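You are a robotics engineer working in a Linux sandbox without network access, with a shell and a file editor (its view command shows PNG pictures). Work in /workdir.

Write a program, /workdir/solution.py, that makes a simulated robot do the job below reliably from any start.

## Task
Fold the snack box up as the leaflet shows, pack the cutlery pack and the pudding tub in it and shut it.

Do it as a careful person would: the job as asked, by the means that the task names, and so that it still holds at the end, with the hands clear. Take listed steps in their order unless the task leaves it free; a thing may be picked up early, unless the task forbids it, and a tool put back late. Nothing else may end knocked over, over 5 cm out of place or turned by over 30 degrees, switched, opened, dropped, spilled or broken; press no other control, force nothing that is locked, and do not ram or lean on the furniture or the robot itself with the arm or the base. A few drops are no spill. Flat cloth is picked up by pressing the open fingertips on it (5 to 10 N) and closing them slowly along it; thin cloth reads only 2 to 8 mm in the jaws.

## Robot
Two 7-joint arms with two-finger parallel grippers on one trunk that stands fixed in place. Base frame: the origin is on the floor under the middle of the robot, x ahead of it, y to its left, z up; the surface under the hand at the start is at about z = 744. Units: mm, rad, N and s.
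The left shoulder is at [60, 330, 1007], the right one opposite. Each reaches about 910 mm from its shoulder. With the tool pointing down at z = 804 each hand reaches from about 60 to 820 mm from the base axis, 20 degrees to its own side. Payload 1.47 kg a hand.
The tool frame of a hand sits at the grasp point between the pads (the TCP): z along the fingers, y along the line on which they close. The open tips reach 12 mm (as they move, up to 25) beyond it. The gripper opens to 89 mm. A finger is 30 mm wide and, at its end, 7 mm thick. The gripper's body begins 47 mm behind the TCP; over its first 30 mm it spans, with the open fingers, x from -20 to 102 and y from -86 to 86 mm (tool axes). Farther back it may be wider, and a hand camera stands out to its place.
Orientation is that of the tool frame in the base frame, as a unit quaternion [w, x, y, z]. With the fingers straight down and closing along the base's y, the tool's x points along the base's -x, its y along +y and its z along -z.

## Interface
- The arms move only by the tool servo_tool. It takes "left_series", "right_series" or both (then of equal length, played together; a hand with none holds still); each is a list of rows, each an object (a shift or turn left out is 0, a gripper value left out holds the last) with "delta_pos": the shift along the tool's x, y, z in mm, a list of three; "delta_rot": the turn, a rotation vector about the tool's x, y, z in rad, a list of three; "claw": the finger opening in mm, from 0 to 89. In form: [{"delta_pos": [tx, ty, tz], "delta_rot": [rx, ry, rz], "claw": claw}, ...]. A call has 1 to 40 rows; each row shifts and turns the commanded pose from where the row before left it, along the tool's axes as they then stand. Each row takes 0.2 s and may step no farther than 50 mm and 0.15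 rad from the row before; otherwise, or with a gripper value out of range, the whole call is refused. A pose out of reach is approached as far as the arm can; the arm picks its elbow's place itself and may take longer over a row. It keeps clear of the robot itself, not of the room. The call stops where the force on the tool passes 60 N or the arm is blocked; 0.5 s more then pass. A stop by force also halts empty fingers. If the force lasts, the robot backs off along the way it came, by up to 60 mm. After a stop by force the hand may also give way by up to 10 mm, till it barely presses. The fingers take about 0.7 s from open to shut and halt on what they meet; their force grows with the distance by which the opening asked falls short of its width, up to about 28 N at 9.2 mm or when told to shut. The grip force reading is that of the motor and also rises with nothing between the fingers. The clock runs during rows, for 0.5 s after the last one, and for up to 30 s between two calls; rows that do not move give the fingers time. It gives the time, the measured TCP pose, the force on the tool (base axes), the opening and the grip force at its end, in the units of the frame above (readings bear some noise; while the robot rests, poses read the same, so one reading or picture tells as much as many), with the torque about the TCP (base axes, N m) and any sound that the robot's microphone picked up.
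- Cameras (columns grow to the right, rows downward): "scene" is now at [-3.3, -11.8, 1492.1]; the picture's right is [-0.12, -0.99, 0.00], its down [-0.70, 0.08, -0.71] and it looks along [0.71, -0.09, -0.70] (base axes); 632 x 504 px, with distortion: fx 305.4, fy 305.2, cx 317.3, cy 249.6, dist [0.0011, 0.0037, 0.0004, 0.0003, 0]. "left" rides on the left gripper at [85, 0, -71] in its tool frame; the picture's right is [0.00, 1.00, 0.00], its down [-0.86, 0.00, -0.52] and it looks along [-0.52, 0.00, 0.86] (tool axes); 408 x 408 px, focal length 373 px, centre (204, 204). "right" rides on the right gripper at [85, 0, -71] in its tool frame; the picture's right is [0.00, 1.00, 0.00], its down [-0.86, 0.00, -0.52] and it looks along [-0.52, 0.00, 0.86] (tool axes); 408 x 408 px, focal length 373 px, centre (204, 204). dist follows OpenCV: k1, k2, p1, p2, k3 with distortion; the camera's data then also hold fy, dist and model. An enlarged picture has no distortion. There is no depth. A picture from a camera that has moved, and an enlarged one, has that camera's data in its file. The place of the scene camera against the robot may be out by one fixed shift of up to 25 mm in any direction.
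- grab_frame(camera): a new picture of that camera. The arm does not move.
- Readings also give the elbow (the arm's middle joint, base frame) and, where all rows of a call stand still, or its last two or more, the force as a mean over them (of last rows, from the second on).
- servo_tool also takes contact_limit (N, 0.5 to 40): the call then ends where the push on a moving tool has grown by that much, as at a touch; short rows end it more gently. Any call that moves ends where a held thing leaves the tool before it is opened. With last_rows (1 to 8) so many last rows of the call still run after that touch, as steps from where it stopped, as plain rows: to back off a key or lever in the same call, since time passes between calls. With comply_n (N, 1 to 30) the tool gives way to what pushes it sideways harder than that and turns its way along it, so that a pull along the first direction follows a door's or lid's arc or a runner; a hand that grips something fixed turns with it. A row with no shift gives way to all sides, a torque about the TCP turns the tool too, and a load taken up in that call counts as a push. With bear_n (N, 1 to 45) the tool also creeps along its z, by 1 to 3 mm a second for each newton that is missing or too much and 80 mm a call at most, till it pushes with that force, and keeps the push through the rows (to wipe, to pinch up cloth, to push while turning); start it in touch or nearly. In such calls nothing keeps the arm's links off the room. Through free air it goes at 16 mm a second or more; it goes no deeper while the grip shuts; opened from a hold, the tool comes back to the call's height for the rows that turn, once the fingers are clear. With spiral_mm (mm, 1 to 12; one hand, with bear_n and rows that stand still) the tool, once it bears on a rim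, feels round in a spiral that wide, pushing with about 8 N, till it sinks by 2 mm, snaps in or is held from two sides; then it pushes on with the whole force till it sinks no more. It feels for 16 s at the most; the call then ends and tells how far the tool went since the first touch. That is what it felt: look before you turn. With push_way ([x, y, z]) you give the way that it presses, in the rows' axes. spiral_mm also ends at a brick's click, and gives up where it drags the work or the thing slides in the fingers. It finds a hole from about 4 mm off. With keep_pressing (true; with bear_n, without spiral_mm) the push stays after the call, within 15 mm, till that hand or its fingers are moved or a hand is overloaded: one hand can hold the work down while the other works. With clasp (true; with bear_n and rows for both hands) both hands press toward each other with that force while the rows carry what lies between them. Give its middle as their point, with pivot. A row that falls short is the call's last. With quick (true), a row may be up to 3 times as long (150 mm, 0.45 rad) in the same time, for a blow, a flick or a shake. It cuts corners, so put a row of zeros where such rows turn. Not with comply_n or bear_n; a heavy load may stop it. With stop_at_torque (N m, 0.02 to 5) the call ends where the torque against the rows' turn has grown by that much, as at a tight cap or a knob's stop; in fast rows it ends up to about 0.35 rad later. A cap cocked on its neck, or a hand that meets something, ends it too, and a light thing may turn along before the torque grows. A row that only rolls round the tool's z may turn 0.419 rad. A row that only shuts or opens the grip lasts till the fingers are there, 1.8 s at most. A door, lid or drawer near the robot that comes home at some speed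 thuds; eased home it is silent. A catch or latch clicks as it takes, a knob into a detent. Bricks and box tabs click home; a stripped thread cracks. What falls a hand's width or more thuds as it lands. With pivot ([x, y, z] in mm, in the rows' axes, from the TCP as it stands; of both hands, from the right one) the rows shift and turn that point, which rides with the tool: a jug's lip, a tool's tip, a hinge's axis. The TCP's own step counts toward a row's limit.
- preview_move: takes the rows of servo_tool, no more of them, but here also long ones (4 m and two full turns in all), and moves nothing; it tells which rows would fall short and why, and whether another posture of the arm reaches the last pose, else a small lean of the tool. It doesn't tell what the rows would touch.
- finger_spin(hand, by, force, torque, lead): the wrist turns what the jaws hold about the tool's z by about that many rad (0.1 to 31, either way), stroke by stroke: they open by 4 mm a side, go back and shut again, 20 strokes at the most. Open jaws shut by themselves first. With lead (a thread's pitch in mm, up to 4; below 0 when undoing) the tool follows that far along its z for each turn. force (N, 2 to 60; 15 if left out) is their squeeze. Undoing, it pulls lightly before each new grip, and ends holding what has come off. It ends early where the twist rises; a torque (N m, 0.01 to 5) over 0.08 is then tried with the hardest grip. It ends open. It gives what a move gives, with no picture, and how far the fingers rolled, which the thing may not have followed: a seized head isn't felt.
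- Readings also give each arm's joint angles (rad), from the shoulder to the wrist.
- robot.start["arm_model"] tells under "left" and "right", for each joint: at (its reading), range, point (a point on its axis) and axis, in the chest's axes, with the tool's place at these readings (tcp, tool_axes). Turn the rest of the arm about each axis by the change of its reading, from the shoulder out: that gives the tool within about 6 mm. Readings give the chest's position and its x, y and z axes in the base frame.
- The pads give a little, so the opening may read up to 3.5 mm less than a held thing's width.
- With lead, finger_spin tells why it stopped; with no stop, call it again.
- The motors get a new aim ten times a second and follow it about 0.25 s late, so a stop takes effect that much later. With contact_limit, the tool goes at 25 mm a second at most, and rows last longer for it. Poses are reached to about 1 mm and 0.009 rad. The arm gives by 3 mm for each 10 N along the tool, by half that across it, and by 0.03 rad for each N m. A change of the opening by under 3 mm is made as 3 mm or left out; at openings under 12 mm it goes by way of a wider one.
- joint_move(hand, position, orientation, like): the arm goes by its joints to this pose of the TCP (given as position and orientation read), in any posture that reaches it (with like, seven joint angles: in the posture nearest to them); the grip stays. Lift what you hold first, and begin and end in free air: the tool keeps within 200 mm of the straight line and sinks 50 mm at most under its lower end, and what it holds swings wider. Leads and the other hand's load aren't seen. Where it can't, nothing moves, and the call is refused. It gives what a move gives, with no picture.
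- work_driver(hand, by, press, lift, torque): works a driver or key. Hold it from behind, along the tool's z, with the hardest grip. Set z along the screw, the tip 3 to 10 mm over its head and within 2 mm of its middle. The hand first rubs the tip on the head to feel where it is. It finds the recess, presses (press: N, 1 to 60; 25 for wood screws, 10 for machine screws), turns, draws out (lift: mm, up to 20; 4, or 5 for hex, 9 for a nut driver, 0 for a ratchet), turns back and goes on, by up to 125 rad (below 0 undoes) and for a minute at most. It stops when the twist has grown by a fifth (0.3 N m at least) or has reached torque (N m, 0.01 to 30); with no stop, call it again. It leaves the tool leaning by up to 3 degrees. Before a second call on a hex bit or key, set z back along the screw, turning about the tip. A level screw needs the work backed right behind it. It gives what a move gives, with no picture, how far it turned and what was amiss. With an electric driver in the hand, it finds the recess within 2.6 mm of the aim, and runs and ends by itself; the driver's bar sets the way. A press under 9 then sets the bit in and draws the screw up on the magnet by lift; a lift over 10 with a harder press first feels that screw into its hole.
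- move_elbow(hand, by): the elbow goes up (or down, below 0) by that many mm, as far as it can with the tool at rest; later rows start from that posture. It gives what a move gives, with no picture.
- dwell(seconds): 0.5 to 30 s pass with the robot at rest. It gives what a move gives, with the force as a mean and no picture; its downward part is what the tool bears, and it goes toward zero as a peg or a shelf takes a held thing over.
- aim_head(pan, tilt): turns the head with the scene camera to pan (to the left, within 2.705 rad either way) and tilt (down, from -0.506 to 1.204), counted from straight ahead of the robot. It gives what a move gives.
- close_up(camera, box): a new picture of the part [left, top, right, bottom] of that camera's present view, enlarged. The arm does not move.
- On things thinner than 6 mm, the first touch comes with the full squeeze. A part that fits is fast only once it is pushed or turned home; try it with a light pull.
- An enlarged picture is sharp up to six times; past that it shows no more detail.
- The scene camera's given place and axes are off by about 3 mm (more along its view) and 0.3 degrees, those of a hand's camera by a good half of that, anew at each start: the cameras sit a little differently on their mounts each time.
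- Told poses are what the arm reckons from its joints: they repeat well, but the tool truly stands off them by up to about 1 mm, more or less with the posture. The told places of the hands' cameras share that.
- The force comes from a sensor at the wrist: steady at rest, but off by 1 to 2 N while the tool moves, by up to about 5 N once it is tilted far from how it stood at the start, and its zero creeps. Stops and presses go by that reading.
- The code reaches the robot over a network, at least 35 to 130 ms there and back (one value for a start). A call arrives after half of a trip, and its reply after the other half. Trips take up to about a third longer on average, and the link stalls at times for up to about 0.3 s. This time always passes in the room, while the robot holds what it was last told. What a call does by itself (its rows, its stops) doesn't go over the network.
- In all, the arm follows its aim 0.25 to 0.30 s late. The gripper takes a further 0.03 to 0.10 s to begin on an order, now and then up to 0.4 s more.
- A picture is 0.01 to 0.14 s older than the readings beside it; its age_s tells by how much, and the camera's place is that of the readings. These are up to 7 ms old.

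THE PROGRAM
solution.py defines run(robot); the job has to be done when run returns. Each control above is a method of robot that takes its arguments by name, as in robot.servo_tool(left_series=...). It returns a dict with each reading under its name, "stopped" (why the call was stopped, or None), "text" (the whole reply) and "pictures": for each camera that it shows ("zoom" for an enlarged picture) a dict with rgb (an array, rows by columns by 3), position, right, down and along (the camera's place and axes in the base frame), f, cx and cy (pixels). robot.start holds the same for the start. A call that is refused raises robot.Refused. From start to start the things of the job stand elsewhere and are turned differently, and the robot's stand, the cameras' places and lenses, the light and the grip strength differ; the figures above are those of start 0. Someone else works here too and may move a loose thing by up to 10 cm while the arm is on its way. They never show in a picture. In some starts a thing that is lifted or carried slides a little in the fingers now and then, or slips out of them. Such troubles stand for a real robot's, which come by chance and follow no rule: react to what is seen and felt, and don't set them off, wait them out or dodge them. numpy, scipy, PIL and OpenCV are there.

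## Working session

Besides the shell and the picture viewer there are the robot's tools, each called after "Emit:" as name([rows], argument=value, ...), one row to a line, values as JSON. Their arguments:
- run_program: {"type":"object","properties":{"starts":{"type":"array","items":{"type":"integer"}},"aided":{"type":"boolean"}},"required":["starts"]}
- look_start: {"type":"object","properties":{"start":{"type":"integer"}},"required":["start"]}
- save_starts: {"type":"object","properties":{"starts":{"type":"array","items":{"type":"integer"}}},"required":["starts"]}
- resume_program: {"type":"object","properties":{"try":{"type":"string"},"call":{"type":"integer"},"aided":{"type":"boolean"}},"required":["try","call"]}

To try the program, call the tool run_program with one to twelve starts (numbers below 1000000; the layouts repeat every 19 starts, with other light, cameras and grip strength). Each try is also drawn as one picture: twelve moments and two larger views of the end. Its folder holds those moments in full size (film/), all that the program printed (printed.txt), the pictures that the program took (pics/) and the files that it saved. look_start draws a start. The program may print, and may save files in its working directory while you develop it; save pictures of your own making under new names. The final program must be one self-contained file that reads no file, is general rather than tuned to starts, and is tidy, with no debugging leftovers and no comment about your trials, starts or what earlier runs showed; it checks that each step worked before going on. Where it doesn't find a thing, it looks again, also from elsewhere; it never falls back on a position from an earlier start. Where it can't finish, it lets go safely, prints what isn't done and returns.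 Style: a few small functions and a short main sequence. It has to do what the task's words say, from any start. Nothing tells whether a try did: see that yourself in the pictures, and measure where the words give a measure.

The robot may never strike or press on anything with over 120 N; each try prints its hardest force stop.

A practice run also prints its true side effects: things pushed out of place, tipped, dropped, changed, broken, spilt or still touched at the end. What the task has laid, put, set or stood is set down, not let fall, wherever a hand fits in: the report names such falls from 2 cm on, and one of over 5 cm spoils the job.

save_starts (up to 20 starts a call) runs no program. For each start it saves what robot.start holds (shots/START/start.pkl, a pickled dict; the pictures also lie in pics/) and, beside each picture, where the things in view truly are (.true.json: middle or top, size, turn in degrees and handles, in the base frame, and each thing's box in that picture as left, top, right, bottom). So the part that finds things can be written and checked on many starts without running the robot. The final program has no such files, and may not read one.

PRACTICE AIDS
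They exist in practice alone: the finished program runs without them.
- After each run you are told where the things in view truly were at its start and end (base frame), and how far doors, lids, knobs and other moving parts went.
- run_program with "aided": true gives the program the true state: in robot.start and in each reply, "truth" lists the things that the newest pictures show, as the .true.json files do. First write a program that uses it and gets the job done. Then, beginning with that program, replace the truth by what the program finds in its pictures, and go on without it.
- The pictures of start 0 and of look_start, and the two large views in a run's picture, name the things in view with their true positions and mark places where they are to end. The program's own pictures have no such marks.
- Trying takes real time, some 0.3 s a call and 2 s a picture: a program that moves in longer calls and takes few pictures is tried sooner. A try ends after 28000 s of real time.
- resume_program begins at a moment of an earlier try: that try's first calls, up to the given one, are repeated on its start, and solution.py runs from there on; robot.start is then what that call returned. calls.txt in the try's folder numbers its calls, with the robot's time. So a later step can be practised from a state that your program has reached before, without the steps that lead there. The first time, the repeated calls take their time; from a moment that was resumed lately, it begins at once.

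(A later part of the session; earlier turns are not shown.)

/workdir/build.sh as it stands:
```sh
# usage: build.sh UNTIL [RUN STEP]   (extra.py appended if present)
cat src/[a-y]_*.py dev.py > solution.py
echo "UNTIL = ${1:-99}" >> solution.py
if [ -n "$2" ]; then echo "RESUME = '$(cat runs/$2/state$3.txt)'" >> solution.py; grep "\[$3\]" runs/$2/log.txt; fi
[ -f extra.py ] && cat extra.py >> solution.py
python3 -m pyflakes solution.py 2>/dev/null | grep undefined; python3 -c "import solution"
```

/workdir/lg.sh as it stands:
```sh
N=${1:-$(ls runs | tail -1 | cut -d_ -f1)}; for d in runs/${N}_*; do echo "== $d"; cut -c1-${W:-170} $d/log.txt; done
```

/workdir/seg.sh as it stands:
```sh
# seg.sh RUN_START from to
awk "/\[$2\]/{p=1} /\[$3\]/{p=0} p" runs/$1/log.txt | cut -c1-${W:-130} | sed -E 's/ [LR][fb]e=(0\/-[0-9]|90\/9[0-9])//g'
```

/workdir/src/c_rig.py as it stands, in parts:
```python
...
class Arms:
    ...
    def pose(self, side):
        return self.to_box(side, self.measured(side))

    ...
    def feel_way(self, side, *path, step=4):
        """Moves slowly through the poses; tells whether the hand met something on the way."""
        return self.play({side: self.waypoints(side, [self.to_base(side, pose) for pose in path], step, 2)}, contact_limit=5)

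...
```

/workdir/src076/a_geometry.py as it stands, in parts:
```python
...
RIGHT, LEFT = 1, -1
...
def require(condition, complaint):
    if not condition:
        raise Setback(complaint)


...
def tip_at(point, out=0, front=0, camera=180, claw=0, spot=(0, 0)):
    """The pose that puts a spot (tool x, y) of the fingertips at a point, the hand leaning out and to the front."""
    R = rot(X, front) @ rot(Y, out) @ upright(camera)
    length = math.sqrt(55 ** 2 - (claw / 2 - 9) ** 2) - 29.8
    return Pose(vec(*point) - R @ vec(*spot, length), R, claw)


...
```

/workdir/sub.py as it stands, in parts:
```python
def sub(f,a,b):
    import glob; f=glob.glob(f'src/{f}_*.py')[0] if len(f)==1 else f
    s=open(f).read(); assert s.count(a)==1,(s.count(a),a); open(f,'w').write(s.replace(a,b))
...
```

```bash
cd /workdir && cat src/f_*.py
```

```text
# ---------------------------------------------------------------- folding the tray

def front_grip(lean):
    return turned(tip_at((42, -CREASE, 20), out=30), (0, -CREASE, 0), X, lean)


def take_front_wall(arms, side, lean):
    grip = front_grip(lean)
    arms.approach(side, shifted(grip, u=30, v=-10, z=130, claw=40), shifted(grip, z=60, claw=40))
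    arms.move(side, shifted(grip, claw=40), step=15)
    require(0.8 < arms.grip(side, 0) < 5, "the front wall is not in the jaws")


def free_front_wall(arms, side):
    arms.grip(side, 26)
    arms.park(side, shifted(front_grip(3), z=55, claw=26), shifted(front_grip(3), u=30, v=-15, z=130, claw=26))


def hold_board(arms, eyes):
    """Holds the board down with the left hand, on the bare part between the pack and the tub."""
    (middle, direction), (tub, _) = (search_table(arms, eyes, thing) for thing in (PACK, TUB))
    across = rot(Z, direction) @ Y
    x, y, _ = middle + 55 * np.sign((tub - middle) @ across) * across
    pose, = fingertip_track(LEFT, [complex(x, y)], eyes.box["z"] + BOARD)
    arms.take_posture(LEFT, shifted(pose, z=140))
    arms.press(LEFT, arms.to_box(LEFT, pose), 4)


def tow(arms, eyes):
    """Slides the blank by its standing front wall to where both hands can work on it best."""
    grips = []
    take_front_wall(arms, RIGHT, 6)
    for place in route(eyes, best_place(eyes, in_reach))[::-3][::-1]:
        eyes.box.update(zip(PLACE, place))
        arms.frame = box_frame(eyes.box)
        grips.append(arms.to_base(RIGHT, front_grip(6)))
    arms.move(RIGHT, *(arms.to_box(RIGHT, grip) for grip in grips), step=15, turn=4)
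    free_front_wall(arms, RIGHT)
    require(np.abs(place_of(eyes.box) - place_of(eyes.look())).max() < 15, "the blank did not follow the hand")


def bring_in_reach(arms, eyes):
    overview(arms, eyes)
    pinned = clearance(eyes).min() < 5
    if pinned:
        hold_board(arms, eyes)
    arms.park(RIGHT)
    tow(arms, eyes)
    if pinned:
        arms.lift_off(LEFT)
    clear_view(arms)
    eyes.look()
    get_ready(arms, eyes)


def at_front_wall(angle, radius, lean, past=0):
    """The side of the closed fingers against the front wall, with the tips reaching past that point."""
    point = 70, -CREASE - radius * cos(angle), radius * sin(angle)
    return drawn_back(tip_at(point, 18, lean, camera=90, spot=(15, 0)), -past)


BASE_HOLD = tip_at((15, 40, CARD), out=35, front=-10, spot=(-15, 0))


def fold_front_wall(arms, eyes):
    """Lifts the front wall where it juts out over the table's edge, and bends it well past upright."""
    arms.press(RIGHT, BASE_HOLD, 14)
    start = at_front_wall(0, 70, 8, 22)
    path = [at_front_wall(*point) for point in (
        (0, 56.5, 8, 22), (10, 56.5, 9, 21), (22, 56, 10, 20), (35, 55, 12, 17), (55, 51, 15, 8),
        (80, 45, 18), (100, 45, 20), (120, 45, 22), (135, 45, 24), (149, 45, 25))]
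    arms.approach(LEFT, shifted(start, u=40, z=110), shifted(start, z=40))
    arms.move(LEFT, start, *path, step=6)
    arms.wait(10)
    arms.move(LEFT, *path[:4:-1], at_front_wall(65, 45, 16), step=8)
    arms.park(LEFT, at_front_wall(70, 110, 12))
    arms.lift_off(RIGHT)
    require(eyes.look("front")["front"] > 40, "the front wall does not stand")
    eyes.settle(84, "front")


BACK_HOLD = tip_at((135, 92, CARD), out=48, front=-10, spot=(-15, 0))


def start_back_wall(arms, eyes):
    """Breaks the back crease by swinging the base up while the back wall is held down."""
    if eyes.look("base")["base"] < 15:
        take_front_wall(arms, RIGHT, 6)
        arms.press(LEFT, BACK_HOLD, 9)
        swing = [turned(front_grip(6 + 0.4 * angle), (0, CREASE, 0), X, -angle) for angle in range(0, 81, 10)]
        arms.move(RIGHT, *swing, step=20)
        arms.wait(3)
        arms.move(RIGHT, *swing[:2:-1], step=20)
        arms.grip(RIGHT, 30)
        arms.park(RIGHT, drawn_back(swing[3], 80, claw=30))
        arms.lift_off(LEFT)
    require(eyes.look("base")["base"] > 15, "the back crease has sprung flat")


def behind_lid(angle, outward=0):
    """The closed fingers on the outside of the lid when the back wall stands at that angle."""
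    angles, *columns = vec((50, 106, 55, 0, 120), (65, 100, 55, -10, 115), (80, 90, 52, -22, 108),
                           (95, 88, 50, -25, 102), (110, 88, 48, -20, 98), (122, 88, 46, -12, 96),
                           (140, 86, 45, 0, 96), (160, 84, 42, 8, 96)).T
    u, out, front, radius = (np.interp(angle, angles, column) for column in columns)
    return tip_at((u + outward, CREASE + radius * cos(angle), radius * sin(angle)), out, front)


def fold_back_wall(arms, eyes):
    arms.press(LEFT, turned(tip_at((204, 0, CARD), out=38, claw=60, spot=(-15, 0)), (204, 0, 0), Z, -35), 14)
    eyes.settle(0, "base")
    arms.approach(RIGHT, shifted(behind_lid(9, 75), v=-20, z=90), behind_lid(9, 65))
    arms.move(RIGHT, *map(behind_lid, (9, 20, 35, 50, 65, 80, 95, 110, 122, 135, 150)), step=20)
    arms.wait(20)
    arms.move(RIGHT, *map(behind_lid, (135, 122, 110, 95)), step=20)
    arms.move(RIGHT, behind_lid(75), step=5, turn=2)
    arms.park(RIGHT, behind_lid(65), behind_lid(65, 110))
    arms.lift_off(LEFT)
    require(eyes.look("back")["back"] > 65, "the back wall does not stand")


def on_ear(end, angle):
    """A point on the front (end -1) or back (end +1) ear when that is turned in by the angle."""
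    hinge = vec(EAR_CREASE, end * (CREASE + 33 * cos(82)), 33 * sin(82))
    return hinge + 42 * (cos(angle) * X + sin(angle) * vec(0, -end * sin(82), cos(82)))


BACK_EAR_PATH = [tip_at(on_ear(1, angle), out, front, camera, spot=(15, 0)) for angle, out, front, camera in (
    (-35, 60, 0, 205), (5, 60, 3, 205), (30, 56, 10, 205), (70, 45, 22, 200),
    (110, 40, 25, 190), (135, 38, 26, 183), (160, 38, 27, 180))]
FRONT_EAR_PATH = [tip_at(on_ear(-1, angle), 38, spot=(15, 0)) for angle in (-50, 10, 40, 70, 100, 125, 149)]


def turn_ears_in(arms, side):
    for path, ways_in in ((BACK_EAR_PATH, [(90, -20, 50), (35, 0, 10)]), (FRONT_EAR_PATH, [(20, 0, 55), (0, 0, 10)])):
        arms.approach(side, *(shifted(path[0], *way) for way in ways_in))
        arms.move(side, *path, step=15)
        arms.wait(10)
        arms.move(side, *path[5:2:-1], shifted(path[3], u=30, z=55), step=15)


def at_side_wall(angle, out, radius=107):
    return tip_at((SIDE_CREASE + radius * cos(angle), -18, radius * sin(angle)), out, 20, 90)


def raise_side(arms, eyes, side):
    """Turns the ears in and breaks the side crease, while the other hand tips this side off the table."""
    take_front_wall(arms, -side, 8)
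    level, edge, tilt = arms.frame, vec(152 if eyes.box["outer", -side] < 20 else 101, 0, 0), 15
    arms.move(-side, turned(front_grip(8), edge, Y, tilt), step=10, turn=3)
    Q = rot(Y, -side * tilt)
    arms.frame = level[0] + level[1] @ (Q @ edge - edge) * side, level[1] @ Q
    turn_ears_in(arms, side)
    under = at_side_wall(-14, 58, 114)
    arms.move(side, shifted(under, u=50, z=90), shifted(under, u=45, z=20), shifted(under, u=40), under, step=25)
    path = [at_side_wall(*point) for point in ((5, 54), (20, 50), (35, 48), (50, 48), (65, 48), (83, 48))]
    arms.move(side, *path, step=15)
    arms.wait(10)
    arms.move(side, path[4], at_side_wall(40, 50), shifted(at_side_wall(35, 50), u=55, z=40), step=20)
    arms.frame = level
    arms.park(side)
    arms.move(-side, front_grip(8), front_grip(3), step=10, turn=3)
    free_front_wall(arms, -side)
    eyes.settle(90, ("front ear", side))
    box = eyes.look(("outer", side), ("back ear", side))
    require(box["outer", side] > 30 and box["back ear", side] > 60, "the ears or the side wall sprang back")
    eyes.settle(90, ("back ear", side))


def straighten_back_wall(arms, eyes):
    """Nudges the back wall upright by the lid's corner, so that its ears lie below the side wall's top."""
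    def rear_pad(angle, gap=0):
        return tip_at((85, CREASE + 148 * cos(angle) + gap, 148 * sin(angle)), 60, -12, claw=64, spot=(-15, 32))

    push, angle = 91, eyes.box["back"]
    for _ in range(3):
        start, end = rear_pad(angle, 36), rear_pad(88, 32)
        arms.approach(RIGHT, shifted(start, u=110, z=50), shifted(start, u=40, z=25))
        arms.move(RIGHT, start, *map(rear_pad, np.linspace(angle, push, 4)), step=8)
        arms.wait(5)
        arms.move(RIGHT, end, step=4)
        arms.park(RIGHT, shifted(end, u=110, z=50))
        angle = eyes.glance()["back"]
        if angle > 86:
            return
        push += min(89 - angle, 6)
    require(angle > 80, "the back wall leans back")


def inner_finger(u, z, claw=45):
    return tip_at((u, -18, z), 0, 20, 90, claw, (0, -claw / 2))


def stand_up(arms, side):
    """Stands the straight side wall up and bends its upper half over the ears."""
    start = at_side_wall(33, 25)
    arms.approach(side, shifted(start, u=50, z=90), shifted(start, u=35))
    arms.move(side, start, at_side_wall(50, 18), at_side_wall(65, 5), at_side_wall(72, 0), step=20)
    arms.move(side, *map(inner_finger, (133, 110, 85, 68, 60), (100, 104, 103, 90, 72)), step=12)


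def stand_up_again(arms, side):
    """Stands up a side wall that has sprung open, and presses its top strip flat with the upper finger."""
    def lower_finger(u, z, out=66, front=0, claw=24, yaw=-25):
        return turned(tip_at((u, -30, z), out, front, 90, claw, (-15, claw / 2)), (u, -30, z), Z, yaw)

    arms.approach(side, lower_finger(225, 130), lower_finger(175, 40))
    arms.move(side, *map(lower_finger, (135, 120, 98, 97, 95), (40, 46, 49, 42, 31)), step=5)
    arms.wait(10)
    way_over = lower_finger(101, 49), lower_finger(104, 46, 35, 20, 70, -15), lower_finger(105, 49, 15, 20, 48, -5)
    arms.move(side, *way_over, step=5, turn=4)


def roll_down(arms, side):
    zero = arms.force(side)
    for point in ((60, 60), (60, 50), (63, 35, 41), (68, 22, 36), (79, 20, 24), (90, 20, 13)):
        arms.move(side, inner_finger(*point), step=3)
        require((arms.force(side) - zero)[2] < 12, "the inner wall is caught")


PINCH = tip_at((98.4, -18, 22.5), 0, 20, 90)
ON_WALL = turned(tip_at((96, -5, WALL + CARD), front=20, camera=0, spot=(-15, 0)), (96, -5, 0), Z, 25)
ON_WALL = turned(shifted(ON_WALL, u=-9), (96, 0, WALL), Y, -4)


def lock_tabs(arms, side):
    """Pinches the double wall flat, drags its tabs into their slots and presses them home."""
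    clicks = arms.clicks
    arms.move(side, PINCH, step=1)
    for _ in range(6):
        if arms.grip(side, 0) < 7.5:
            break
        arms.grip(side, 18)
    arms.move(side, shifted(PINCH, z=-5), step=3)
    arms.grip(side, 9)
    arms.grip(side, 30)
    arms.move(side, drawn_back(PINCH, 90, claw=30), step=15)
    arms.move(side, shifted(ON_WALL, u=70, v=-50, z=90))
    arms.press(side, ON_WALL, 25, done=lambda: arms.clicks > clicks)
    arms.lift_off(side)
    require(arms.clicks > clicks, "the tabs did not click")


def roll_side(arms, eyes, side):
    take_front_wall(arms, -side, 3)
    if side == RIGHT:
        straighten_back_wall(arms, eyes)
    (stand_up_again if eyes.box["inner", side] else stand_up)(arms, side)
    roll_down(arms, side)
    eyes.settle(55, ("top", side), ("inner", side))
    lock_tabs(arms, side)
    free_front_wall(arms, -side)
    eyes.box["back"] = 88
    eyes.settle(90, "front", ("outer", side), ("top", side), ("inner", side))
    eyes.look()
```

```bash
cd /workdir && cat src/g_*.py src/h_*.py src/i_*.py; cat dev.py att.py pk.py
```

```text
# ---------------------------------------------------------------- packing

Thing = namedtuple("Thing", "name mark mark_size mark_gaps height width berth way_in way_out")
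PACK = Thing("cutlery pack", blue_lettering, (8, 121), 16, 17, 32, berth=((0, -11, 10), 0),
             way_in=((-15, 85), (0, 60), (0, 0)), way_out=((0, 60), (-15, 110)))
TUB = Thing("pudding tub", orange_lid, (55, 55), 2, 36, 54, berth=((0, -4, 14), -90),
            way_in=((-20, 80), (-13, 60), (-13, 2), (3, 2), (0, 0)), way_out=((-13, 50), (-43, 120)))
BOARD, TUB_PITCH, SQUEEZE = 8, 28, 4.5
TRAY_HOLD = tip_at((97, -15, WALL + CARD), 7, 25, camera=0, spot=(-15, 0))


def search_table(arms, eyes, thing):
    """Goes over the table in enlarged pictures, again with the hands elsewhere if they hide the thing."""
    for raised in (False, True):
        for side in SIDES:
            high = arms.to_base(side, shifted(arms.parking(side), u=-100, v=-30, z=120))
            arms.take_posture(side, high if raised else ASIDE[side])
        for u, v in itertools.product((-350, -550, -150, 300), (130, -70, 330)):
            found = eyes.spot(thing, arms.frame[0] + arms.frame[1] @ vec(u, v, 0), 190, BOARD + thing.height)
            if found:
                return found
    raise Setback(f"the {thing.name} is not in view")


def grip_on(arms, side, thing, top, direction):
    """The pose that grips a thing low down and across its width, and how far the hand leans along the thing."""
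    to_shoulder = (SHOULDER[side] - top)[:2]
    distance, box_distance = np.linalg.norm(to_shoulder), np.linalg.norm((SHOULDER[side] - arms.frame[0])[:2])
    if thing is TUB:
        pitch, roll, point, skew = TUB_PITCH, 0, top - vec(4, 0, 24), -120 * side * (distance < 500)
    else:
        lean, skew = lean_to_reach(distance), wrap(direction - bearing(to_shoulder), 180)
        pitch, roll = max(lean * cos(skew), lean_to_reach(box_distance)), lean * sin(skew)
        point = top - Z * min(11.5, 15 - 23 * abs(sin(roll)))
    pose = turned(tip_at(point, pitch, roll, claw=thing.width), top, Z, bearing(to_shoulder) + skew)
    return arms.to_box(side, pose), pitch


def berth_of(thing, pitch):
    point, heading = thing.berth
    return shifted(turned(tip_at(point, pitch, claw=thing.width), point, Z, heading), claw=thing.width - SQUEEZE)


def holds(arms, side, thing):
    return -3 < arms.pose(side).claw - thing.width < 5


def beside_box(pose):
    return shifted(pose, u=max(0, 290 - pose.p[0]))


def pick_up(arms, eyes, thing):
    found = search_table(arms, eyes, thing)
    side = RIGHT if (found[0] - arms.frame[0]) @ arms.frame[1][:, 0] > 0 else LEFT
    grip, pitch = grip_on(arms, side, thing, *found)
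    wide = thing.width + 32
    arms.take_posture(-side, ASIDE[-side])
    arms.park(side)
    arms.approach(side, beside_box(shifted(grip, z=170, claw=wide)), shifted(grip, z=170, claw=wide))
    found = find_mark(eyes.picture(NAME[side]), eyes.palette, thing, found[0][2])
    require(found, f"the {thing.name} is not under the hand")
    grip, pitch = grip_on(arms, side, thing, *found)
    arms.approach(side, shifted(grip, z=thing.height + 8, claw=wide))
    arms.feel_way(side, shifted(grip, claw=wide))
    require(arms.pose(side).p[2] < grip.p[2] + 3, f"a finger landed on the {thing.name}")
    arms.grip(side, thing.width - SQUEEZE)
    require(holds(arms, side, thing), f"the {thing.name} is not in the jaws")
    return side, pitch


def place_in_box(arms, eyes, thing):
    """Where a thing lies in the tray (u, v), or None."""
    found = eyes.spot(thing, arms.frame[0], 130, CARD + thing.height)
    if found:
        u, v, _ = (found[0] - arms.frame[0]) @ arms.frame[1]
        if abs(u) < 85 and abs(v) < 52:
            return u, v
    return None


def carry_in(arms, eyes, side, thing, berth):
    way_in = [shifted(berth, v=v, z=z) for v, z in thing.way_in]
    lifted = shifted(arms.pose(side), z=45, claw=berth.claw)
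    arms.move(side, lifted, step=15)
    arms.move(side, beside_box(lifted), shifted(way_in[0], u=270, v=-30, z=-35), step=25)
    eyes.look()
    arms.move(side, shifted(way_in[0], u=200, v=-20), way_in[0], step=25)
    require(holds(arms, side, thing), f"the {thing.name} slipped out")
    arms.feel_way(side, *way_in[1:])
    require(arms.pose(side).p[2] < berth.p[2] + 8, f"the {thing.name} is caught on the way in")


def put_back(arms, side, grip):
    clear, lifted = shifted(arms.pose(side), z=110 - arms.pose(side).p[2], claw=grip.claw), shifted(grip, z=45)
    arms.move(side, clear, beside_box(clear), beside_box(lifted), lifted, step=20)
    arms.feel_way(side, grip)


def pack(arms, eyes, thing):
    if place_in_box(arms, eyes, thing):
        return
    side, pitch = pick_up(arms, eyes, thing)
    grip, berth, free = arms.aim[side], berth_of(thing, pitch), thing.width * 1.27
    try:
        carry_in(arms, eyes, side, thing, berth)
    except Setback:
        if holds(arms, side, thing):
            put_back(arms, side, arms.to_box(side, grip))
        raise
    arms.grip(side, free)
    way_out = [shifted(berth, v=v, z=z, claw=free) for v, z in thing.way_out]
    arms.move(side, *way_out, shifted(way_out[-1], u=270, v=-20), step=25)
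    for side in SIDES:
        arms.park(side)
    eyes.look()
    require(place_in_box(arms, eyes, thing), f"the {thing.name} is not seen in the box")


def make_room(arms, eyes):
    """Pushes the cutlery pack to the back wall, so that the tub fits in front of it."""
    path = [tip_at((0, v, 12), 12, lean, camera=0) for v, lean in ((-39, 0), (-10, 0), (14, 11))]
    arms.press(LEFT, TRAY_HOLD, 8)
    arms.approach(RIGHT, shifted(path[0], u=200, z=130), shifted(path[0], z=110), shifted(path[0], z=60))
    require(not arms.feel_way(RIGHT, path[0]), "there is no gap in front of the cutlery pack")
    arms.feel_way(RIGHT, *path[1:])
    arms.park(RIGHT, path[1], shifted(path[1], z=110), shifted(path[0], u=200, z=130))
    arms.lift_off(LEFT)
    eyes.look()
    place = place_in_box(arms, eyes, PACK)
    require(place and place[1] > 28, "the cutlery pack is not at the back")


# ---------------------------------------------------------------- the lid

LID_V = 61


def fold_flap(arms, eyes):
    """Breaks the flap's crease only so far that its spring will still hold the lid shut."""
    eyes.settle(90, "back")
    take_front_wall(arms, LEFT, 3)
    grip = tip_at((66, LID_V + 1, 208), out=76, camera=0)
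    roll = [turned(grip, (0, LID_V + 1, WALL + LID), X, angle) for angle in range(0, 111, 10)]
    arms.approach(RIGHT, drawn_back(grip, 110, claw=60), drawn_back(grip, 50, claw=60))
    arms.move(RIGHT, shifted(grip, claw=60), step=20)
    require(0.8 < arms.grip(RIGHT, 0) < 5, "the flap is not in the jaws")
    arms.move(RIGHT, *roll)
    arms.wait(4)
    arms.move(RIGHT, *roll[:5:-1])
    arms.grip(RIGHT, 20)
    arms.park(RIGHT, drawn_back(roll[6], 120, claw=20))
    free_front_wall(arms, LEFT)
    require(eyes.look("flap")["flap"] > 35, "the flap is not folded")


def fold_wing(arms, eyes, side):
    """Sweeps the wing round with one finger while the other stays behind the lid."""
    def front_finger(u, ahead):
        claw = max(0, ahead + 3)
        return tip_at((u, LID_V - ahead + claw / 2, 128), out=60, claw=claw, spot=(15, 0))

    take_front_wall(arms, -side, 3)
    path = [front_finger(*point) for point in (
        (137, -22), (137, 4), (130, 22), (112, 33), (94, 38), (78, 37), (67, 30), (60, 20), (59, 11))]
    arms.approach(side, shifted(path[0], u=70, z=40), shifted(path[0], u=30, z=10))
    arms.move(side, *path, step=7)
    arms.wait(10)
    arms.move(side, *path[7:3:-1], step=6)
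    arms.park(side, shifted(path[4], u=80, z=35))
    free_front_wall(arms, -side)
    require(eyes.look(("wing", side))["wing", side] > 55, "the wing is not folded in")


def on_lid(lid, radius):
    return vec(-20, CREASE, WALL + 0.5) + rot(X, lid) @ vec(0, CARD / 2, radius)


def astride(lid, flap, along, lean, slack=0):
    """The open jaws with the front fingertip on the flap and the rear one on the lid."""
    tip, across, normal = on_lid(lid, LID + 0.7) + along * rot(X, lid + flap) @ Z, rot(X, lean) @ Y, rot(X, lid) @ Y
    claw = (on_lid(lid, 0) - tip) @ normal / (across @ normal) + slack
    return tip_at(tip + claw / 2 * across, 22, lean, 0, claw, (15, 0))


def open_lid(arms):
    """Swings a half-shut lid upright again, with the fingers under its flap."""
    hook = [tip_at(on_lid(angle, 128) + 80 * X, out=70) for angle in range(74, -7, -8)]
    arms.approach(RIGHT, shifted(hook[0], u=130, z=40), shifted(hook[0], u=70))
    arms.move(RIGHT, *hook, step=12)
    arms.wait(5)
    arms.move(RIGHT, *hook[:4:-1], step=8)
    arms.park(RIGHT, shifted(hook[5], u=110))


def rear_finger(lid, lean=0):
    return tip_at(on_lid(lid, 80) - 32 * rot(X, lean) @ Y, 22, lean, 0, 64, (15, 0))


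def tuck_flap_in(arms):
    """Brings the lid down with the flap squeezed toward it, so that the flap passes behind the front wall."""
    path = [astride(*point) for point in ((0, 52, 34, 0, 24), (0, 62, 36, 0, 22), (2, 88, 39, 0, 18), (20, 98, 40, 3, 10),
                                          (35, 108, 40, 8, 3), (45, 112, 40, 12), (56, 115, 38, 18), (63, 115, 36, 20),
                                          (69, 113, 33, 20), (72, 110, 27, 14), (76, 104, 20, 7))]
    arms.approach(RIGHT, shifted(path[0], u=170, z=70), shifted(path[0], z=60), shifted(path[0], z=35))
    zero = arms.force(RIGHT)
    arms.move(RIGHT, *path[:3], step=6)
    for pose in *path[3:], rear_finger(82, 5):
        arms.move(RIGHT, pose, step=5)
        require((arms.force(RIGHT) - zero)[2] < 11, "the lid is caught")


def lid_angle(arms, eyes):
    """How far the lid is down, as the right hand's camera sees it from the side."""
    arms.approach(RIGHT, tip_at((170, 0, 190), 25, camera=0, claw=89))
    eyes.settle(90, "lid", "flap", ("wing", RIGHT), ("wing", LEFT))
    return eyes.fit(eyes.box, *eyes.hand_evidence(RIGHT), ["lid"], lid=8)["lid"]


def shut_lid(arms, eyes):
    lid = eyes.look("lid", "flap")["lid"]
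    arms.press(LEFT, TRAY_HOLD, 12)
    if lid < 62:
        if lid > 22:
            open_lid(arms)
        tuck_flap_in(arms)
    else:
        arms.approach(RIGHT, shifted(rear_finger(80), z=90))
    arms.move(RIGHT, rear_finger(87), rear_finger(95), step=2.5)
    arms.wait(15)
    arms.move(RIGHT, rear_finger(84), step=1.5)
    arms.move(RIGHT, shifted(rear_finger(84), u=40, z=110))
    arms.lift_off(LEFT)
    lid = lid_angle(arms, eyes)
    arms.park(RIGHT)
    require(lid > 84, "the lid is not shut")



# ---------------------------------------------------------------- the job

STEPS = (
    ("find the blank", survey),
    ("find the table's height", feel_table),
    ("slide the blank to the table's edge", slide_to_edge),
    ("raise the front wall", fold_front_wall),
    ("slide the blank within easy reach", bring_in_reach),
    ("break the back crease", start_back_wall),
    ("raise the back wall", fold_back_wall),
    ("slide the blank in front of the robot", tow),
    ("turn the left ears in", raise_side, LEFT),
    ("turn the right ears in", raise_side, RIGHT),
    ("lock the right wall", roll_side, RIGHT),
    ("lock the left wall", roll_side, LEFT),
    ("pack the cutlery pack", pack, PACK),
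    ("make room for the tub", make_room),
    ("pack the pudding tub", pack, TUB),
    ("fold the tuck flap", fold_flap),
    ("fold the right wing", fold_wing, RIGHT),
    ("fold the left wing", fold_wing, LEFT),
    ("shut the lid", shut_lid),
)


def attempt(arms, eyes, name, step, *details):
    """Tries a step up to three times, letting go and looking again after each setback."""
    for earlier in range(3):
        try:
            if earlier and eyes.box:
                eyes.look()
            step(arms, eyes, *details)
            return True
        except (Setback, arms.robot.Refused) as setback:
            print(f"Trying to {name}: {setback}.")
            arms.let_go()
    return False


def run(robot):
    arms = Arms(robot, AHEAD)
    eyes = Eyes(robot, arms)
    for index, step in enumerate(STEPS):
        if not attempt(arms, eyes, *step):
            print("Not done:", ", ".join(name for name, *_ in STEPS[index:]))
            return
    print("The snack box is folded, packed and shut.")


# ================= DEV
import pickle, base64, traceback, sys, builtins
_L = open('log.txt', 'w')
def log(*a): _L.write(' '.join(map(str, a)) + '\n'); _L.flush()
def print(*a): builtins.print(*a); log('!!', str(a[0]).split(': ', 1)[-1][:50])
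TN = {'front wall': 'front', 'back wall': 'back', 'lid': 'lid', 'tuck flap': 'flap'}
for _s in SIDES:
    for _a, _b in (('outer wall', 'outer'), ('wall top', 'top'), ('inner wall', 'inner'), ('front ear', 'front ear'), ('back ear', 'back ear'), ('lid wing', 'wing')):
        TN[NAME[_s] + ' ' + _a] = (_b, _s)
def short(k): return k if isinstance(k, str) else NAME[k[1]][0].upper() + ''.join(w[0] for w in k[0].split())
class Spy:
    def __init__(s, r, n=0): s.r = r; s.start = r.start; s.Refused = r.Refused; s.n = n; s.T = {}; s.t = 0
    def __getattr__(s, name):
        def f(**k):
            s.n += 1; s.z = s.__dict__.get('z', 0) + (name == 'close_up'); o = getattr(s.r, name)(**k); s.t = o.get('t', s.t)
            if 'truth' in o: s.T = {t['name'].replace('snack box ', ''): t for t in o['truth']}
            if o.get('stopped') and 'contact_limit' not in k: log('  stop#%d' % s.n, where(), o['stopped'][:90], *([np.round(o['left_joint angles'], 1), np.round(o['left_elbow'])] if 'left hand): the arm' in o['stopped'] else []))
            if o.get('heard'): log('  heard#%d' % s.n, where(), o['heard'].replace('click, click', 'CC'), [round(o[h + '_wrist_force'][2]) for h in NAME.values()])
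            return o
        return f
def where():
    f = sys._getframe(2)
    while f.f_code.co_name in vars(Arms): f = f.f_back
    return f'{f.f_code.co_name}+{f.f_lineno - f.f_code.co_firstlineno}'
def true_place(T):
    K = {'front wall': (0, -58.5), 'back wall': (0, 58.5), 'left outer wall': (-100.85, 0), 'right outer wall': (100.85, 0)}
    b = T['snack box']; a = [(0, 0)]; w = [b['centre'][:2]]
    for n, k in K.items():
        if n in T:
            u = (vec(*T[n]['pivot']) - b['centre']) @ rot(Z, b['yaw'])
            a.append((abs(k[0]) * np.sign(u[0]), k[1])); w.append(T[n]['pivot'][:2])
    if len(a) < 2: return vec(*b['centre'][:2], b['yaw'])
    a = np.array(a) @ [1, 1j]; w = np.array(w) @ [1, 1j]
    e = np.sum((w - w.mean()) * np.conj(a - a.mean())); e /= abs(e); o = w.mean() - e * a.mean()
    return vec(o.real, o.imag, math.degrees(np.angle(e)))
def report(e):
    T = e.robot.T
    if T and e.box['inner', LEFT] > 80 and 'tuck flap' not in T: e.close_up(outlines(e.box)['flap']); T = e.robot.T = {**T, **e.robot.T}
    o = '  box %.0f %.0f %.1f' % tuple(place_of(e.box))
    if 'snack box' in T: o += ' err %.1f %.1f %.1f z%.1f' % (*wrap(place_of(e.box) - true_place(T)), e.box['z'] + .75 - T['snack box']['centre'][2])
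    for n, k in TN.items():
        t = T.get(n, {}).get('now')
        if k in e.loose or (t is not None and abs(t - e.box[k]) > 4): o += ' %s=%.0f' % (short(k), e.box[k]) + ('/%.0f' % t if t is not None else '')
    if o[:18] != SAID.get('o', '')[:18] or '=' in o and o[-12:] != SAID['o'][-12:]: log(o)
    SAID['o'] = o
_look = Eyes.look
LOOKS = []
def look(s, *a, **k):
    b = dict(s.box); r = _look(s, *a, **k); report(s)
    LOOKS.append((s.robot.z, b, a, list(s.loose), dict(s.bias), s.robot.T)); pickle.dump(LOOKS, open('looks.pkl', 'wb')); return r
Eyes.look = look
_glance = Eyes.glance
def glance(s, *a):
    r = _glance(s, *a)
    if 'straight' in where(): log('  back %.1f' % r['back'], s.robot.T.get('back wall', {}).get('now'))
    return r
Eyes.glance = glance
_route = route
def route(eyes, b): r = _route(eyes, b); log('  route to', b, len(r), choose_notches(eyes, r)[:, 1], (clearance(eyes) < 8).sum()); return r
_pib = place_in_box
def place_in_box(a, e, t):
    r = _pib(a, e, t); T = e.robot.T.get(t.name)
    if r or T: log('  in box', r and np.round(r), T and np.round((T['centre'] - a.frame[0]) @ a.frame[1]), T and round(wrap(T['yaw'] - e.box['yaw'], 180)))
    return r
_la = lid_angle
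def lid_angle(a, e): r = _la(a, e); log('  lid seen', r, e.robot.T.get('lid', {}).get('now')); return r
SAID = {}
def peek(tag='', pic=False):
    a, e = CUR
    if pic: e.close_up(box_frame(e.box)[0] + 170 * vec(X, Y, -X * .7, -Y, Z))
    o = '   ' + str(tag)
    for s in SIDES: o += ' %s F%s' % (NAME[s][0], ','.join('%.1f' % x for x in a.force(s)))
    for n, k in TN.items():
        t = e.robot.T.get(n, {}).get('now')
        if t is not None and abs(t - SAID.get(k, 0)) > 1.9: SAID[k] = t; o += ' %s=%.0f' % (short(k), t)
    log(o)
_call = Arms.call; VERBOSE = (); PICS = HPICS = ()
def call(s, tool, **k):
    r = _call(s, tool, **k); w = where()
    if tool == 'joint_move' and 'J' in VERBOSE: log('  J', k['hand'], np.round(k['like'], 1), np.round(s.readings[k['hand'] + '_joint angles'], 1), s.readings[k['hand'] + '_elbow'])
    if w.split('+')[0] in VERBOSE or w in VERBOSE:
        o = '#%d +%s' % (s.robot.n, w.split('+')[1])
        for h in SIDES:
            if NAME[h] + '_series' in k:
                p = s.pose(h); o += ' %s@%s' % (NAME[h][0], ','.join('%.1f' % x for x in p.p + p.R[:, 2] * (math.sqrt(55 ** 2 - (p.claw / 2 - 9) ** 2) - 29.8)))
                o += ' w%.1f/%.0fN' % (p.claw, s.reading(h, 'grasp_force'))
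                if w in HPICS: CUR[1].picture(NAME[h])
        if 'E' in VERBOSE: o += ' E%s J%s' % (np.round(s.reading(LEFT, 'elbow')), np.round(s.reading(LEFT, 'joint angles'), 1))
        peek(o, w in PICS)
    return r
Arms.call = call
_play = Arms.play
def play(s, series, **k):
    want = {h: p[-1] for h, p in series.items()}; r = _play(s, series, **k)
    if r and 'fell short' in r:
        for h in want: log('  short#%d' % s.robot.n, where(), np.round(s.to_box(h, want[h]).p), np.round(s.pose(h).p), np.round(s.reading(h, 'joint angles'), 1), np.round(s.reading(h, 'elbow')), np.round(s.force(h)), s.readings['text'][:150].split('\n')[0])
    return r
Arms.play = play
SHIFT = 0
RESUME = None; UNTIL = 99
def run(robot):
    global CUR
    first = 0; spy = Spy(robot); arms = Arms(spy, AHEAD); eyes = Eyes(spy, arms); CUR = arms, eyes
    def plain(o): return {k: (type(v).__name__, vars(v)) if isinstance(v, (View, Palette)) else v for k, v in vars(o).items() if k not in ('robot', 'arms')}
    if RESUME:
        import zlib
        first, spy.n, arms.frame, d = pickle.loads(zlib.decompress(base64.b64decode(RESUME)))
        first += SHIFT
        for k, v in d.items():
            if k in ('scene', 'palette'): o = object.__new__(globals()[v[0]]); vars(o).update(v[1]); v = o
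            setattr(eyes, k, v)
        if 'size' in eyes.bias:
            q = eyes.biased(eyes.box, 1); eyes.bias.update(zip('xyz', eyes.scene.position + (box_frame(q)[0] - eyes.scene.position) / q['size'] - box_frame(eyes.box)[0])); del eyes.bias['size']
    for i, step in list(enumerate(STEPS))[first:UNTIL + 1]:
        log('#%d t=%.0f [%d] %s' % (spy.n, spy.t, i, step[0]))
        if i:
            import zlib
            d = plain(eyes); d['scene'] = ('View', {**d['scene'][1], 'rgb': np.zeros(eyes.scene.rgb.shape, np.uint8)})
            d['depth'] = d['depth'].round(); d['room'] = d['room'].round()
            open('state%d.txt' % i, 'wb').write(base64.b64encode(zlib.compress(pickle.dumps((i, spy.n, arms.frame, d)))))
        try: ok = attempt(arms, eyes, *step)
        except Exception: log(traceback.format_exc()[-500:]); return
        if i in (4,): report(eyes); log('  bias', {k: round(float(v), 1) for k, v in eyes.bias.items()})
        if not ok: log('GAVE UP'); return
    log('END #%d t=%.0f' % (spy.n, spy.t))
def attempt(arms, eyes, name, step, *details):
    try: globals()[step.__name__](arms, eyes, *details); return True
    except Setback as s: print(s)
def pk(tag,side=RIGHT):
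    a,e=CUR; e.close_up(box_frame(e.box)[0] + a.frame[1]@vec(110*side,0,20) + 90 * vec(X, Y, -X, -Y, Z)); T=e.robot.T
    log(tag,'w%.1f'%a.pose(side).claw,np.round(a.force(side),1),np.round(a.force(-side),1),*[T.get(NAME[side]+' '+n,T.get(n,{})).get('now') for n in ('outer wall','wall top','inner wall','front ear','back ear','back wall','front wall')],np.round(true_place(T)-place_of(e.box),1))
```

```bash
cd /workdir && cat sub.py && python3 - <<'E'
from sub import *
sub('g','((-39, 0), (-10, 0), (14, 11))','((-39, -10), (-10, 0), (14, 11))')
E
sh build.sh 13 098_start23 13; sh seg.sh 098_start23 13 14; sh seg.sh 098_start29 10 12; sh seg.sh 098_start37 15 19
```

```text
def sub(f,a,b):
    import glob; f=glob.glob(f'src/{f}_*.py')[0] if len(f)==1 else f
    s=open(f).read(); assert s.count(a)==1,(s.count(a),a); open(f,'w').write(s.replace(a,b))
def redef(f,name,text):
    import glob,re; f=glob.glob(f'src/{f}_*.py')[0] if len(f)==1 else f
    s=open(f).read(); m=re.search(r'^( *)def %s\(.*\n((\1 .*|)\n)*'%name,s,re.M); old=m.group().rstrip('\n')
    open(f,'w').write(s.replace(old,text.strip('\n')))
#270 t=603 [13] make room for the tub
#270 t=603 [13] make room for the tub
!! there is no gap in front of the cutlery pack.
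  box 488 -204 -104.3 err -0.8 -0.2 -0.2 z0.1 back=90
!! there is no gap in front of the cutlery pack.
  box 474 -203 -108.5 err 0.2 -0.4 -0.3 z0.1 back=90
!! there is no gap in front of the cutlery pack.
GAVE UP
#179 t=459 [10] lock the right wall
  back 90.2 88.8
  stop#197 roll_down+3 stopped in row 2 (right hand): the held thing left the tool; the commanded pose is now the
  stop#205 lock_tabs+8 stopped in row 2 (right hand): the force on the tool passed its limit at 64 N (the reading
!! stopped in row 2 (right hand): the force on the to
  box 462 -189 -94.5 err 1.5 -0.1 0.0 z0.3 back=90 Ro=89/90 Rt=55/86 Ri=55/93 Lo=43/42
  back 92.1 91.0
  heard#226 stand_up_again+6 CC [21, 0]
!! the tabs did not click.
  box 466 -188 -94.2 err 1.5 0.1 -0.2 z0.3 back=92 Ro=89/90 Rt=55/94 Ri=55/86 Lo=43/42
  back 92.6 90.9
!! the tabs did not click.
GAVE UP
#333 t=716 [15] fold the tuck flap
  box 536 -236 -99.0 err 2.2 -1.3 0.2 z-0.1 flap=90
#350 t=756 [16] fold the right wing
  box 540 -236 -98.2 err 3.8 -1.3 0.6 z-0.1 flap=107 Rw=95/95
#364 t=798 [17] fold the left wing
  box 544 -237 -98.0 err -1.4 -0.6 0.3 z-0.1 flap=119 Rt=90/82 Ri=90/97 Rw=95/95 Lt=90/85 Li=90/94 Lw=90/97
#378 t=842 [18] shut the lid
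  box 549 -238 -97.9 err 3.3 -1.3 0.4 z-0.1 lid=6 flap=64 Rt=90/82 Ri=90/97 Rw=96/95 Lt=90/85 Li=90/94 Lw=90/97
  heard#384 shut_lid+2 CC [0, 6]
  lid seen 83.375 80.3
!! the lid is not shut.
  box 538 -238 -102.1 err 0.3 -0.7 0.3 z-0.1 Rt=90/83 Ri=90/96 Rw=90/104 Lw=90/97
  lid seen 90 90.8
END #439 t=974
```

Emit:
resume_program(try="098_start23", call=270, aided=true)

```text
start 23: the program ran to its end; ended at 621 s after 14 calls; force stops 0; side effects: snack box left roll is still touched; snack cutlery is still touched; picture: runs/099_start23/film.png
truly, at the start (base frame, mm): snack box middle [521.0, -176.0, 735.0], turned -95.0 degrees; cutlery pack middle [557.0, 112.0, 750.0], turned -25.0 degrees; snack box inside top [525.0, -177.0, 736.0], turned -95.0 degrees; pudding tub middle [692.0, 136.0, 760.0], turned -113.0 degrees; snack box left inner wall middle [539.0, 21.0, 735.0], turned to 0.0 degrees (shut 90.0, open 0.0); white kitchen board middle [605.0, 135.0, 738.0], turned -113.0 degrees; snack box left wall top middle [536.0, -12.0, 735.0], turned to 0.0 degrees (shut 90.0, open 0.0); snack box left front ear middle [445.0, -44.0, 735.0], turned to -0.0 degrees (shut 90.0, open 0.0); snack box left outer wall middle [533.0, -45.0, 735.0], turned to -0.0 degrees (shut 90.0, open 0.0); snack box front wall middle [432.0, -168.0, 735.0], turned to 0.0 degrees (shut 90.0, open 0.0); snack box right front ear middle [421.0, -292.0, 735.0], turned to -0.0 degrees (shut 90.0, open 0.0); snack box left back ear middle [620.0, -61.0, 735.0], turned to 0.0 degrees (shut 90.0, open 0.0); snack box right outer wall middle [508.0, -308.0, 735.0], turned to -0.0 degrees (shut 90.0, open 0.0); snack box right wall top middle [505.0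, -341.0, 735.0], turned to 0.0 degrees (shut 90.0, open 0.0); snack box right inner wall middle [502.0, -373.0, 735.0], turned to 0.0 degrees (shut 90.0, open 0.0); snack box back wall middle [610.0, -185.0, 735.0], turned to -0.0 degrees (shut 90.0, open 0.0)
truly, at the end (base frame, mm): snack box middle [503.0, -206.0, 735.0], turned -100.0 degrees; cutlery pack middle [491.0, -202.0, 744.0], turned -100.0 degrees; snack box inside top [507.0, -206.0, 736.0], turned -100.0 degrees; pudding tub middle [692.0, 136.0, 760.0], turned -113.0 degrees; snack box front wall middle [445.0, -195.0, 766.0], turned to 89.4 degrees (shut 90.0, open 0.0); snack box left wall top middle [520.0, -108.0, 797.0], turned to 88.8 degrees (shut 90.0, open 0.0); snack box left front ear middle [488.0, -103.0, 765.0], turned to 89.5 degrees (shut 90.0, open 0.0); snack box left outer wall middle [520.0, -106.0, 766.0], turned to 89.6 degrees (shut 90.0, open 0.0); snack box left inner wall middle [519.0, -111.0, 767.0], turned to 91.0 degrees (shut 90.0, open 0.0); snack box left back ear middle [552.0, -114.0, 765.0], turned to 89.5 degrees (shut 90.0, open 0.0); snack box left lid wing middle [581.0, -102.0, 856.0], turned to 0.5 degrees (shut 90.0, open 0.0); snack box back wall middle [561.0, -216.0, 766.0], turned to 89.4 degrees (shut 90.0, open 0.0); snack box right inner wall middle [486.0, -300.0, 767.0], turned to 90.5 degrees (shut 90.0, open 0.0); snack box right outer wall middle [485.0, -305.0, 766.0], turned to 89.6 degrees (shut 90.0, open 0.0); snack box right wall top middle [485.0, -303.0, 797.0], turned to 88.8 degrees (shut 90.0, open 0.0); snack box lid middle [561.0, -216.0, 854.0], turned to 0.1 degrees (shut 90.0, open 0.0)
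truly, parts that move: snack box left inner wall turns from 90 (shut) to 0 (open) degrees: 0 at the start, -0.3 to 107.1 on the way, 91 at the end; snack box left wall top turns from 90 (shut) to 0 (open) degrees: 0 at the start, -0.5 to 103.3 on the way, 88.8 at the end; snack box left front ear turns from 90 (shut) to 0 (open) degrees: -0 at the start, -5.6 to 162.5 on the way, 89.5 at the end; snack box left outer wall turns from 90 (shut) to 0 (open) degrees: -0 at the start, -0.1 to 90.5 on the way, 89.6 at the end; snack box front wall turns from 90 (shut) to 0 (open) degrees: 0 at the start, 0 to 140.6 on the way, 89.4 at the end; snack box right front ear turns from 90 (shut) to 0 (open) degrees: -0 at the start, -5.6 to 158.5 on the way, 89.5 at the end; snack box left back ear turns from 90 (shut) to 0 (open) degrees: 0 at the start, -17.6 to 155.5 on the way, 89.5 at the end; snack box right outer wall turns from 90 (shut) to 0 (open) degrees: -0 at the start, -0 to 90.4 on the way, 89.6 at the end
there is no gap in front of the cutlery pack
```

```bash
cd /workdir && sh lg.sh; ls runs/099_start23/pics; cat runs/099_start23/calls.txt | tail -16 | cut -c1-260
```

```text
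== runs/099_start23
#270 t=0 [13] make room for the tub
   #271 +3 l@111.3,-14.6,76.9 w0.0/23N r F0.4,0.3,-0.3 l F0.1,0.1,-0.4 front=89 back=89 Rt=89 Ri=90 Lo=90 Lt=88 Li=91 Lfe=90 Lbe=90
   #273 +3 l@111.8,-14.2,65.0 w0.0/23N r F0.4,0.2,-0.5 l F0.0,0.2,-0.1
   #275 +3 l@111.3,-13.7,63.9 w0.0/23N r F0.3,0.2,-0.3 l F0.9,-0.8,3.6
   #277 +3 l@111.3,-13.4,63.6 w0.0/23N r F0.4,0.3,-0.4 l F0.3,-0.1,5.9
   #279 +3 l@111.3,-13.4,63.5 w0.0/23N r F0.4,0.3,-0.4 l F0.5,-0.6,6.5
   #281 +4 r@-0.4,-39.2,73.5 w0.0/22N r F0.3,0.4,0.1 l F0.4,-0.9,6.0 Rfe=90
   #283 +5 r@-0.7,-38.5,13.3 w0.0/23N r F0.1,-0.1,1.1 l F0.2,0.3,0.9 Ro=90
!! there is no gap in front of the cutlery pack
GAVE UP
316_zoom.json
316_zoom.png
318_zoom.json
318_zoom.png
320_zoom.json
320_zoom.png
322_zoom.json
322_zoom.png
324_zoom.json
324_zoom.png
326_zoom.json
326_zoom.png
328_zoom.json
328_zoom.png
330_zoom.json
330_zoom.png
269 603.6 s close_up
270 603.7 s close_up
271 608.0 s servo_tool
272 608.0 s close_up
273 609.2 s servo_tool
274 609.3 s close_up
275 610.1 s servo_tool
276 610.2 s close_up
277 611.0 s servo_tool
278 611.0 s close_up
279 611.9 s servo_tool
280 611.9 s close_up
281 617.1 s servo_tool
282 617.1 s close_up
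283 621.4 s servo_tool
284 621.4 s close_up
```

View /workdir/runs/099_start23/film.png

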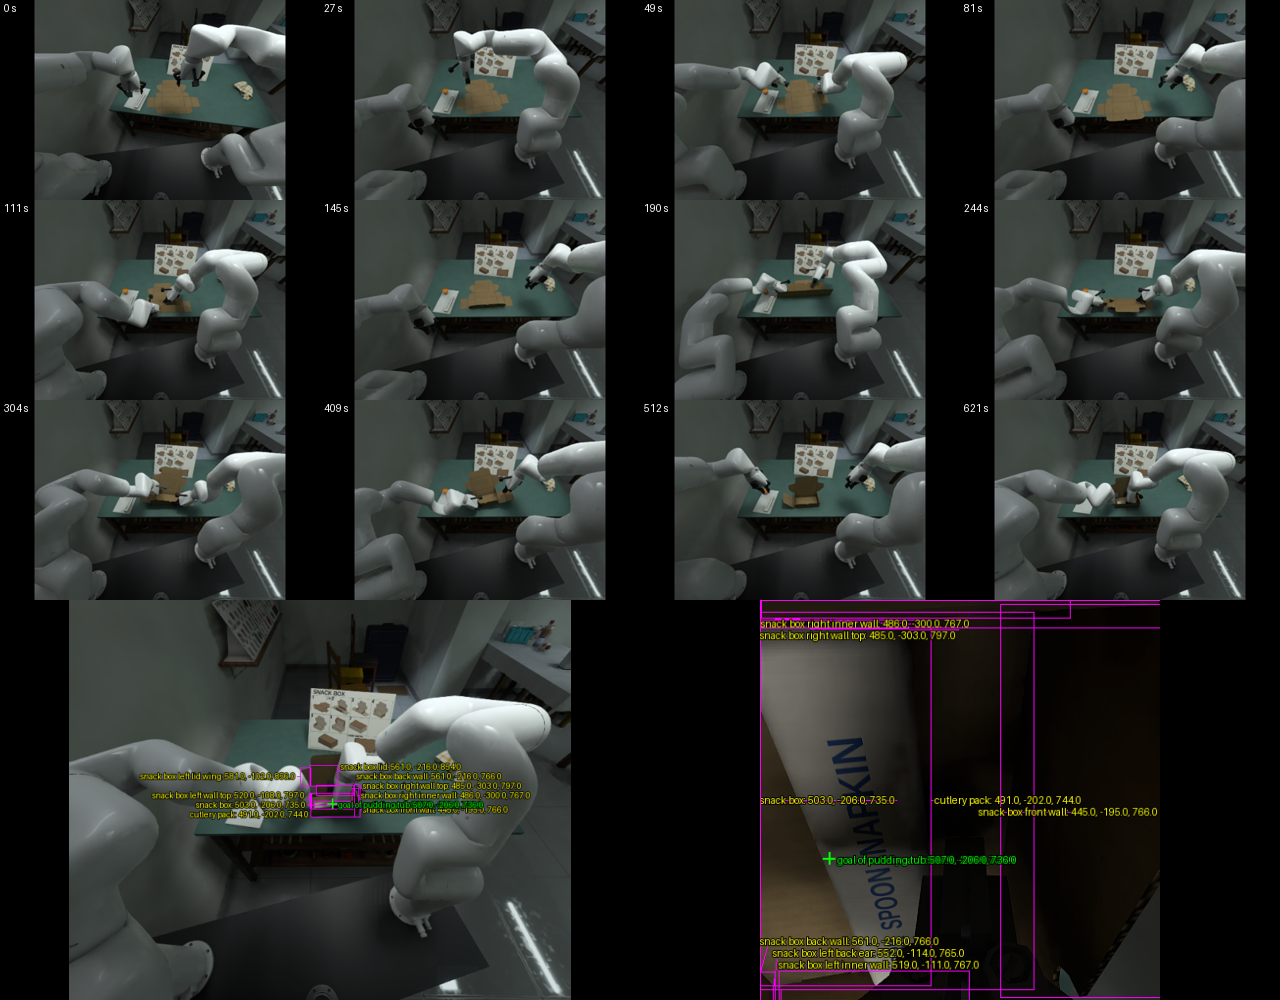

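```bash
cd /workdir && grep -n -A14 "def make_room" src076/g_*.py; grep -n "berth=" src076/g_*.py; grep -h "in box" runs/09[68]_*/log.txt
```

```text
90:def make_room(arms, eyes):
91-    """Pushes the cutlery pack to the back wall, so that the tub fits in front of it."""
92-    path = [tip_at((0, v, 12), front=lean) for v, lean in ((-39, 0), (-10, 0), (14, 11))]
93-    arms.approach(RIGHT, shifted(path[0], u=200, z=130), shifted(path[0], z=110), shifted(path[0], z=60))
94-    require(not arms.feel_way(RIGHT, path[0]), "there is no gap in front of the cutlery pack")
95-    arms.feel_way(RIGHT, *path[1:])
96-    arms.park(RIGHT, path[1], shifted(path[1], z=110), shifted(path[0], u=200, z=130))
97-    eyes.look()
98-    place = place_in_box(arms, eyes, PACK)
99-    require(place and place[1] > 28, "the cutlery pack is not at the back")
6:PACK = Thing("cutlery pack", blue_lettering, (8, 121), 16, 17, 32, berth=((0, -11, 10), 0),
8:TUB = Thing("pudding tub", orange_lid, (55, 55), 2, 36, 54, berth=((0, -4, 14), -90),
  in box None [-450.  -94.   18.] -10
  in box [ -0. -14.] [  0. -12.  12.] 0
  in box [-1. 34.] [ 0. 36. 12.] -1
  in box None [-325.  -34.   27.] 81
  in box [ -2. -12.] [ 1. -7. 21.] -75
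  in box None [-344.   90.   15.] 1
  in box [  1. -10.] [  1. -12.   9.] 1
  in box [ 1. 36.] [ 0. 35.  9.] 0
  in box None [-234.  165.   24.] -86
  in box [ -2. -10.] [-2. -8. 18.] -67
  in box None [-336.  146.   16.] -21
  in box None [-336.  146.   16.] -21
  in box None [-336.  147.   16.] -21
  in box None [-304.  166.   16.] 84
  in box [ -0. -15.] [ -1. -11.  10.] 0
  in box [1. 6.] [-0. 10. 10.] 0
  in box [-0. 27.] [-1. 31. 10.] 1
  in box [-1. 32.] [-1. 36. 10.] 0
  in box None [-374.  256.   26.] -4
  in box None [-334.  132.   26.] 6
  in box [ -1. -21.] [ -2. -17.  20.] 19
  in box None [-444.  106.   16.] -22
  in box None [-433.  135.   16.] -22
  in box [ -1. -14.] [-0. -9. 10.] 0
  in box None [-322.   -1.   16.] 75
  in box [ -0. -13.] [ -1. -12.  10.] 0
  in box None [-414.  137.   16.] -30
  in box [ -1. -12.] [ -1. -11.  10.] 0
  in box None [-513.  -13.   16.] 68
  in box [  3. -14.] [  3. -12.  10.] 0
  in box None [-324.  175.   16.] -25
  in box None [-436.  107.   16.] -16
  in box None [-435.  107.   16.] -16
  in box None [-281.  113.   16.] -84
  in box [  0. -14.] [ -0. -12.  10.] 1
  in box [-1. 35.] [-2. 37. 10.] 2
  in box None [-373.  214.   26.] 9
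  in box [ -1. -15.] [ -1. -10.  20.] 16
```

```bash
cd /workdir && python3 - <<'E'
from sub import *
sub('g','tip_at((0, v, 12), 12, lean, camera=0) for v, lean in ((-39, -10), (-10, 0), (14, 11))','tip_at((8, v, 11), 12, lean, camera=0, spot=(15, 0)) for v, lean in ((-41, -3), (-10, 0), (14, 11))')
sub('g','''    require(not arms.feel_way(RIGHT, path[0]), "there is no gap in front of the cutlery pack")
''','''    arms.feel_way(RIGHT, path[0])
    require(arms.pose(RIGHT).p[2] < path[0].p[2] + 4, "there is no gap in front of the cutlery pack")
''')
E
sed -i "s/PICS=(.*/PICS=('make_room+5','make_room+7')/" extra.py; sh build.sh 13 098_start23 13
```

```text
#270 t=603 [13] make room for the tub
```

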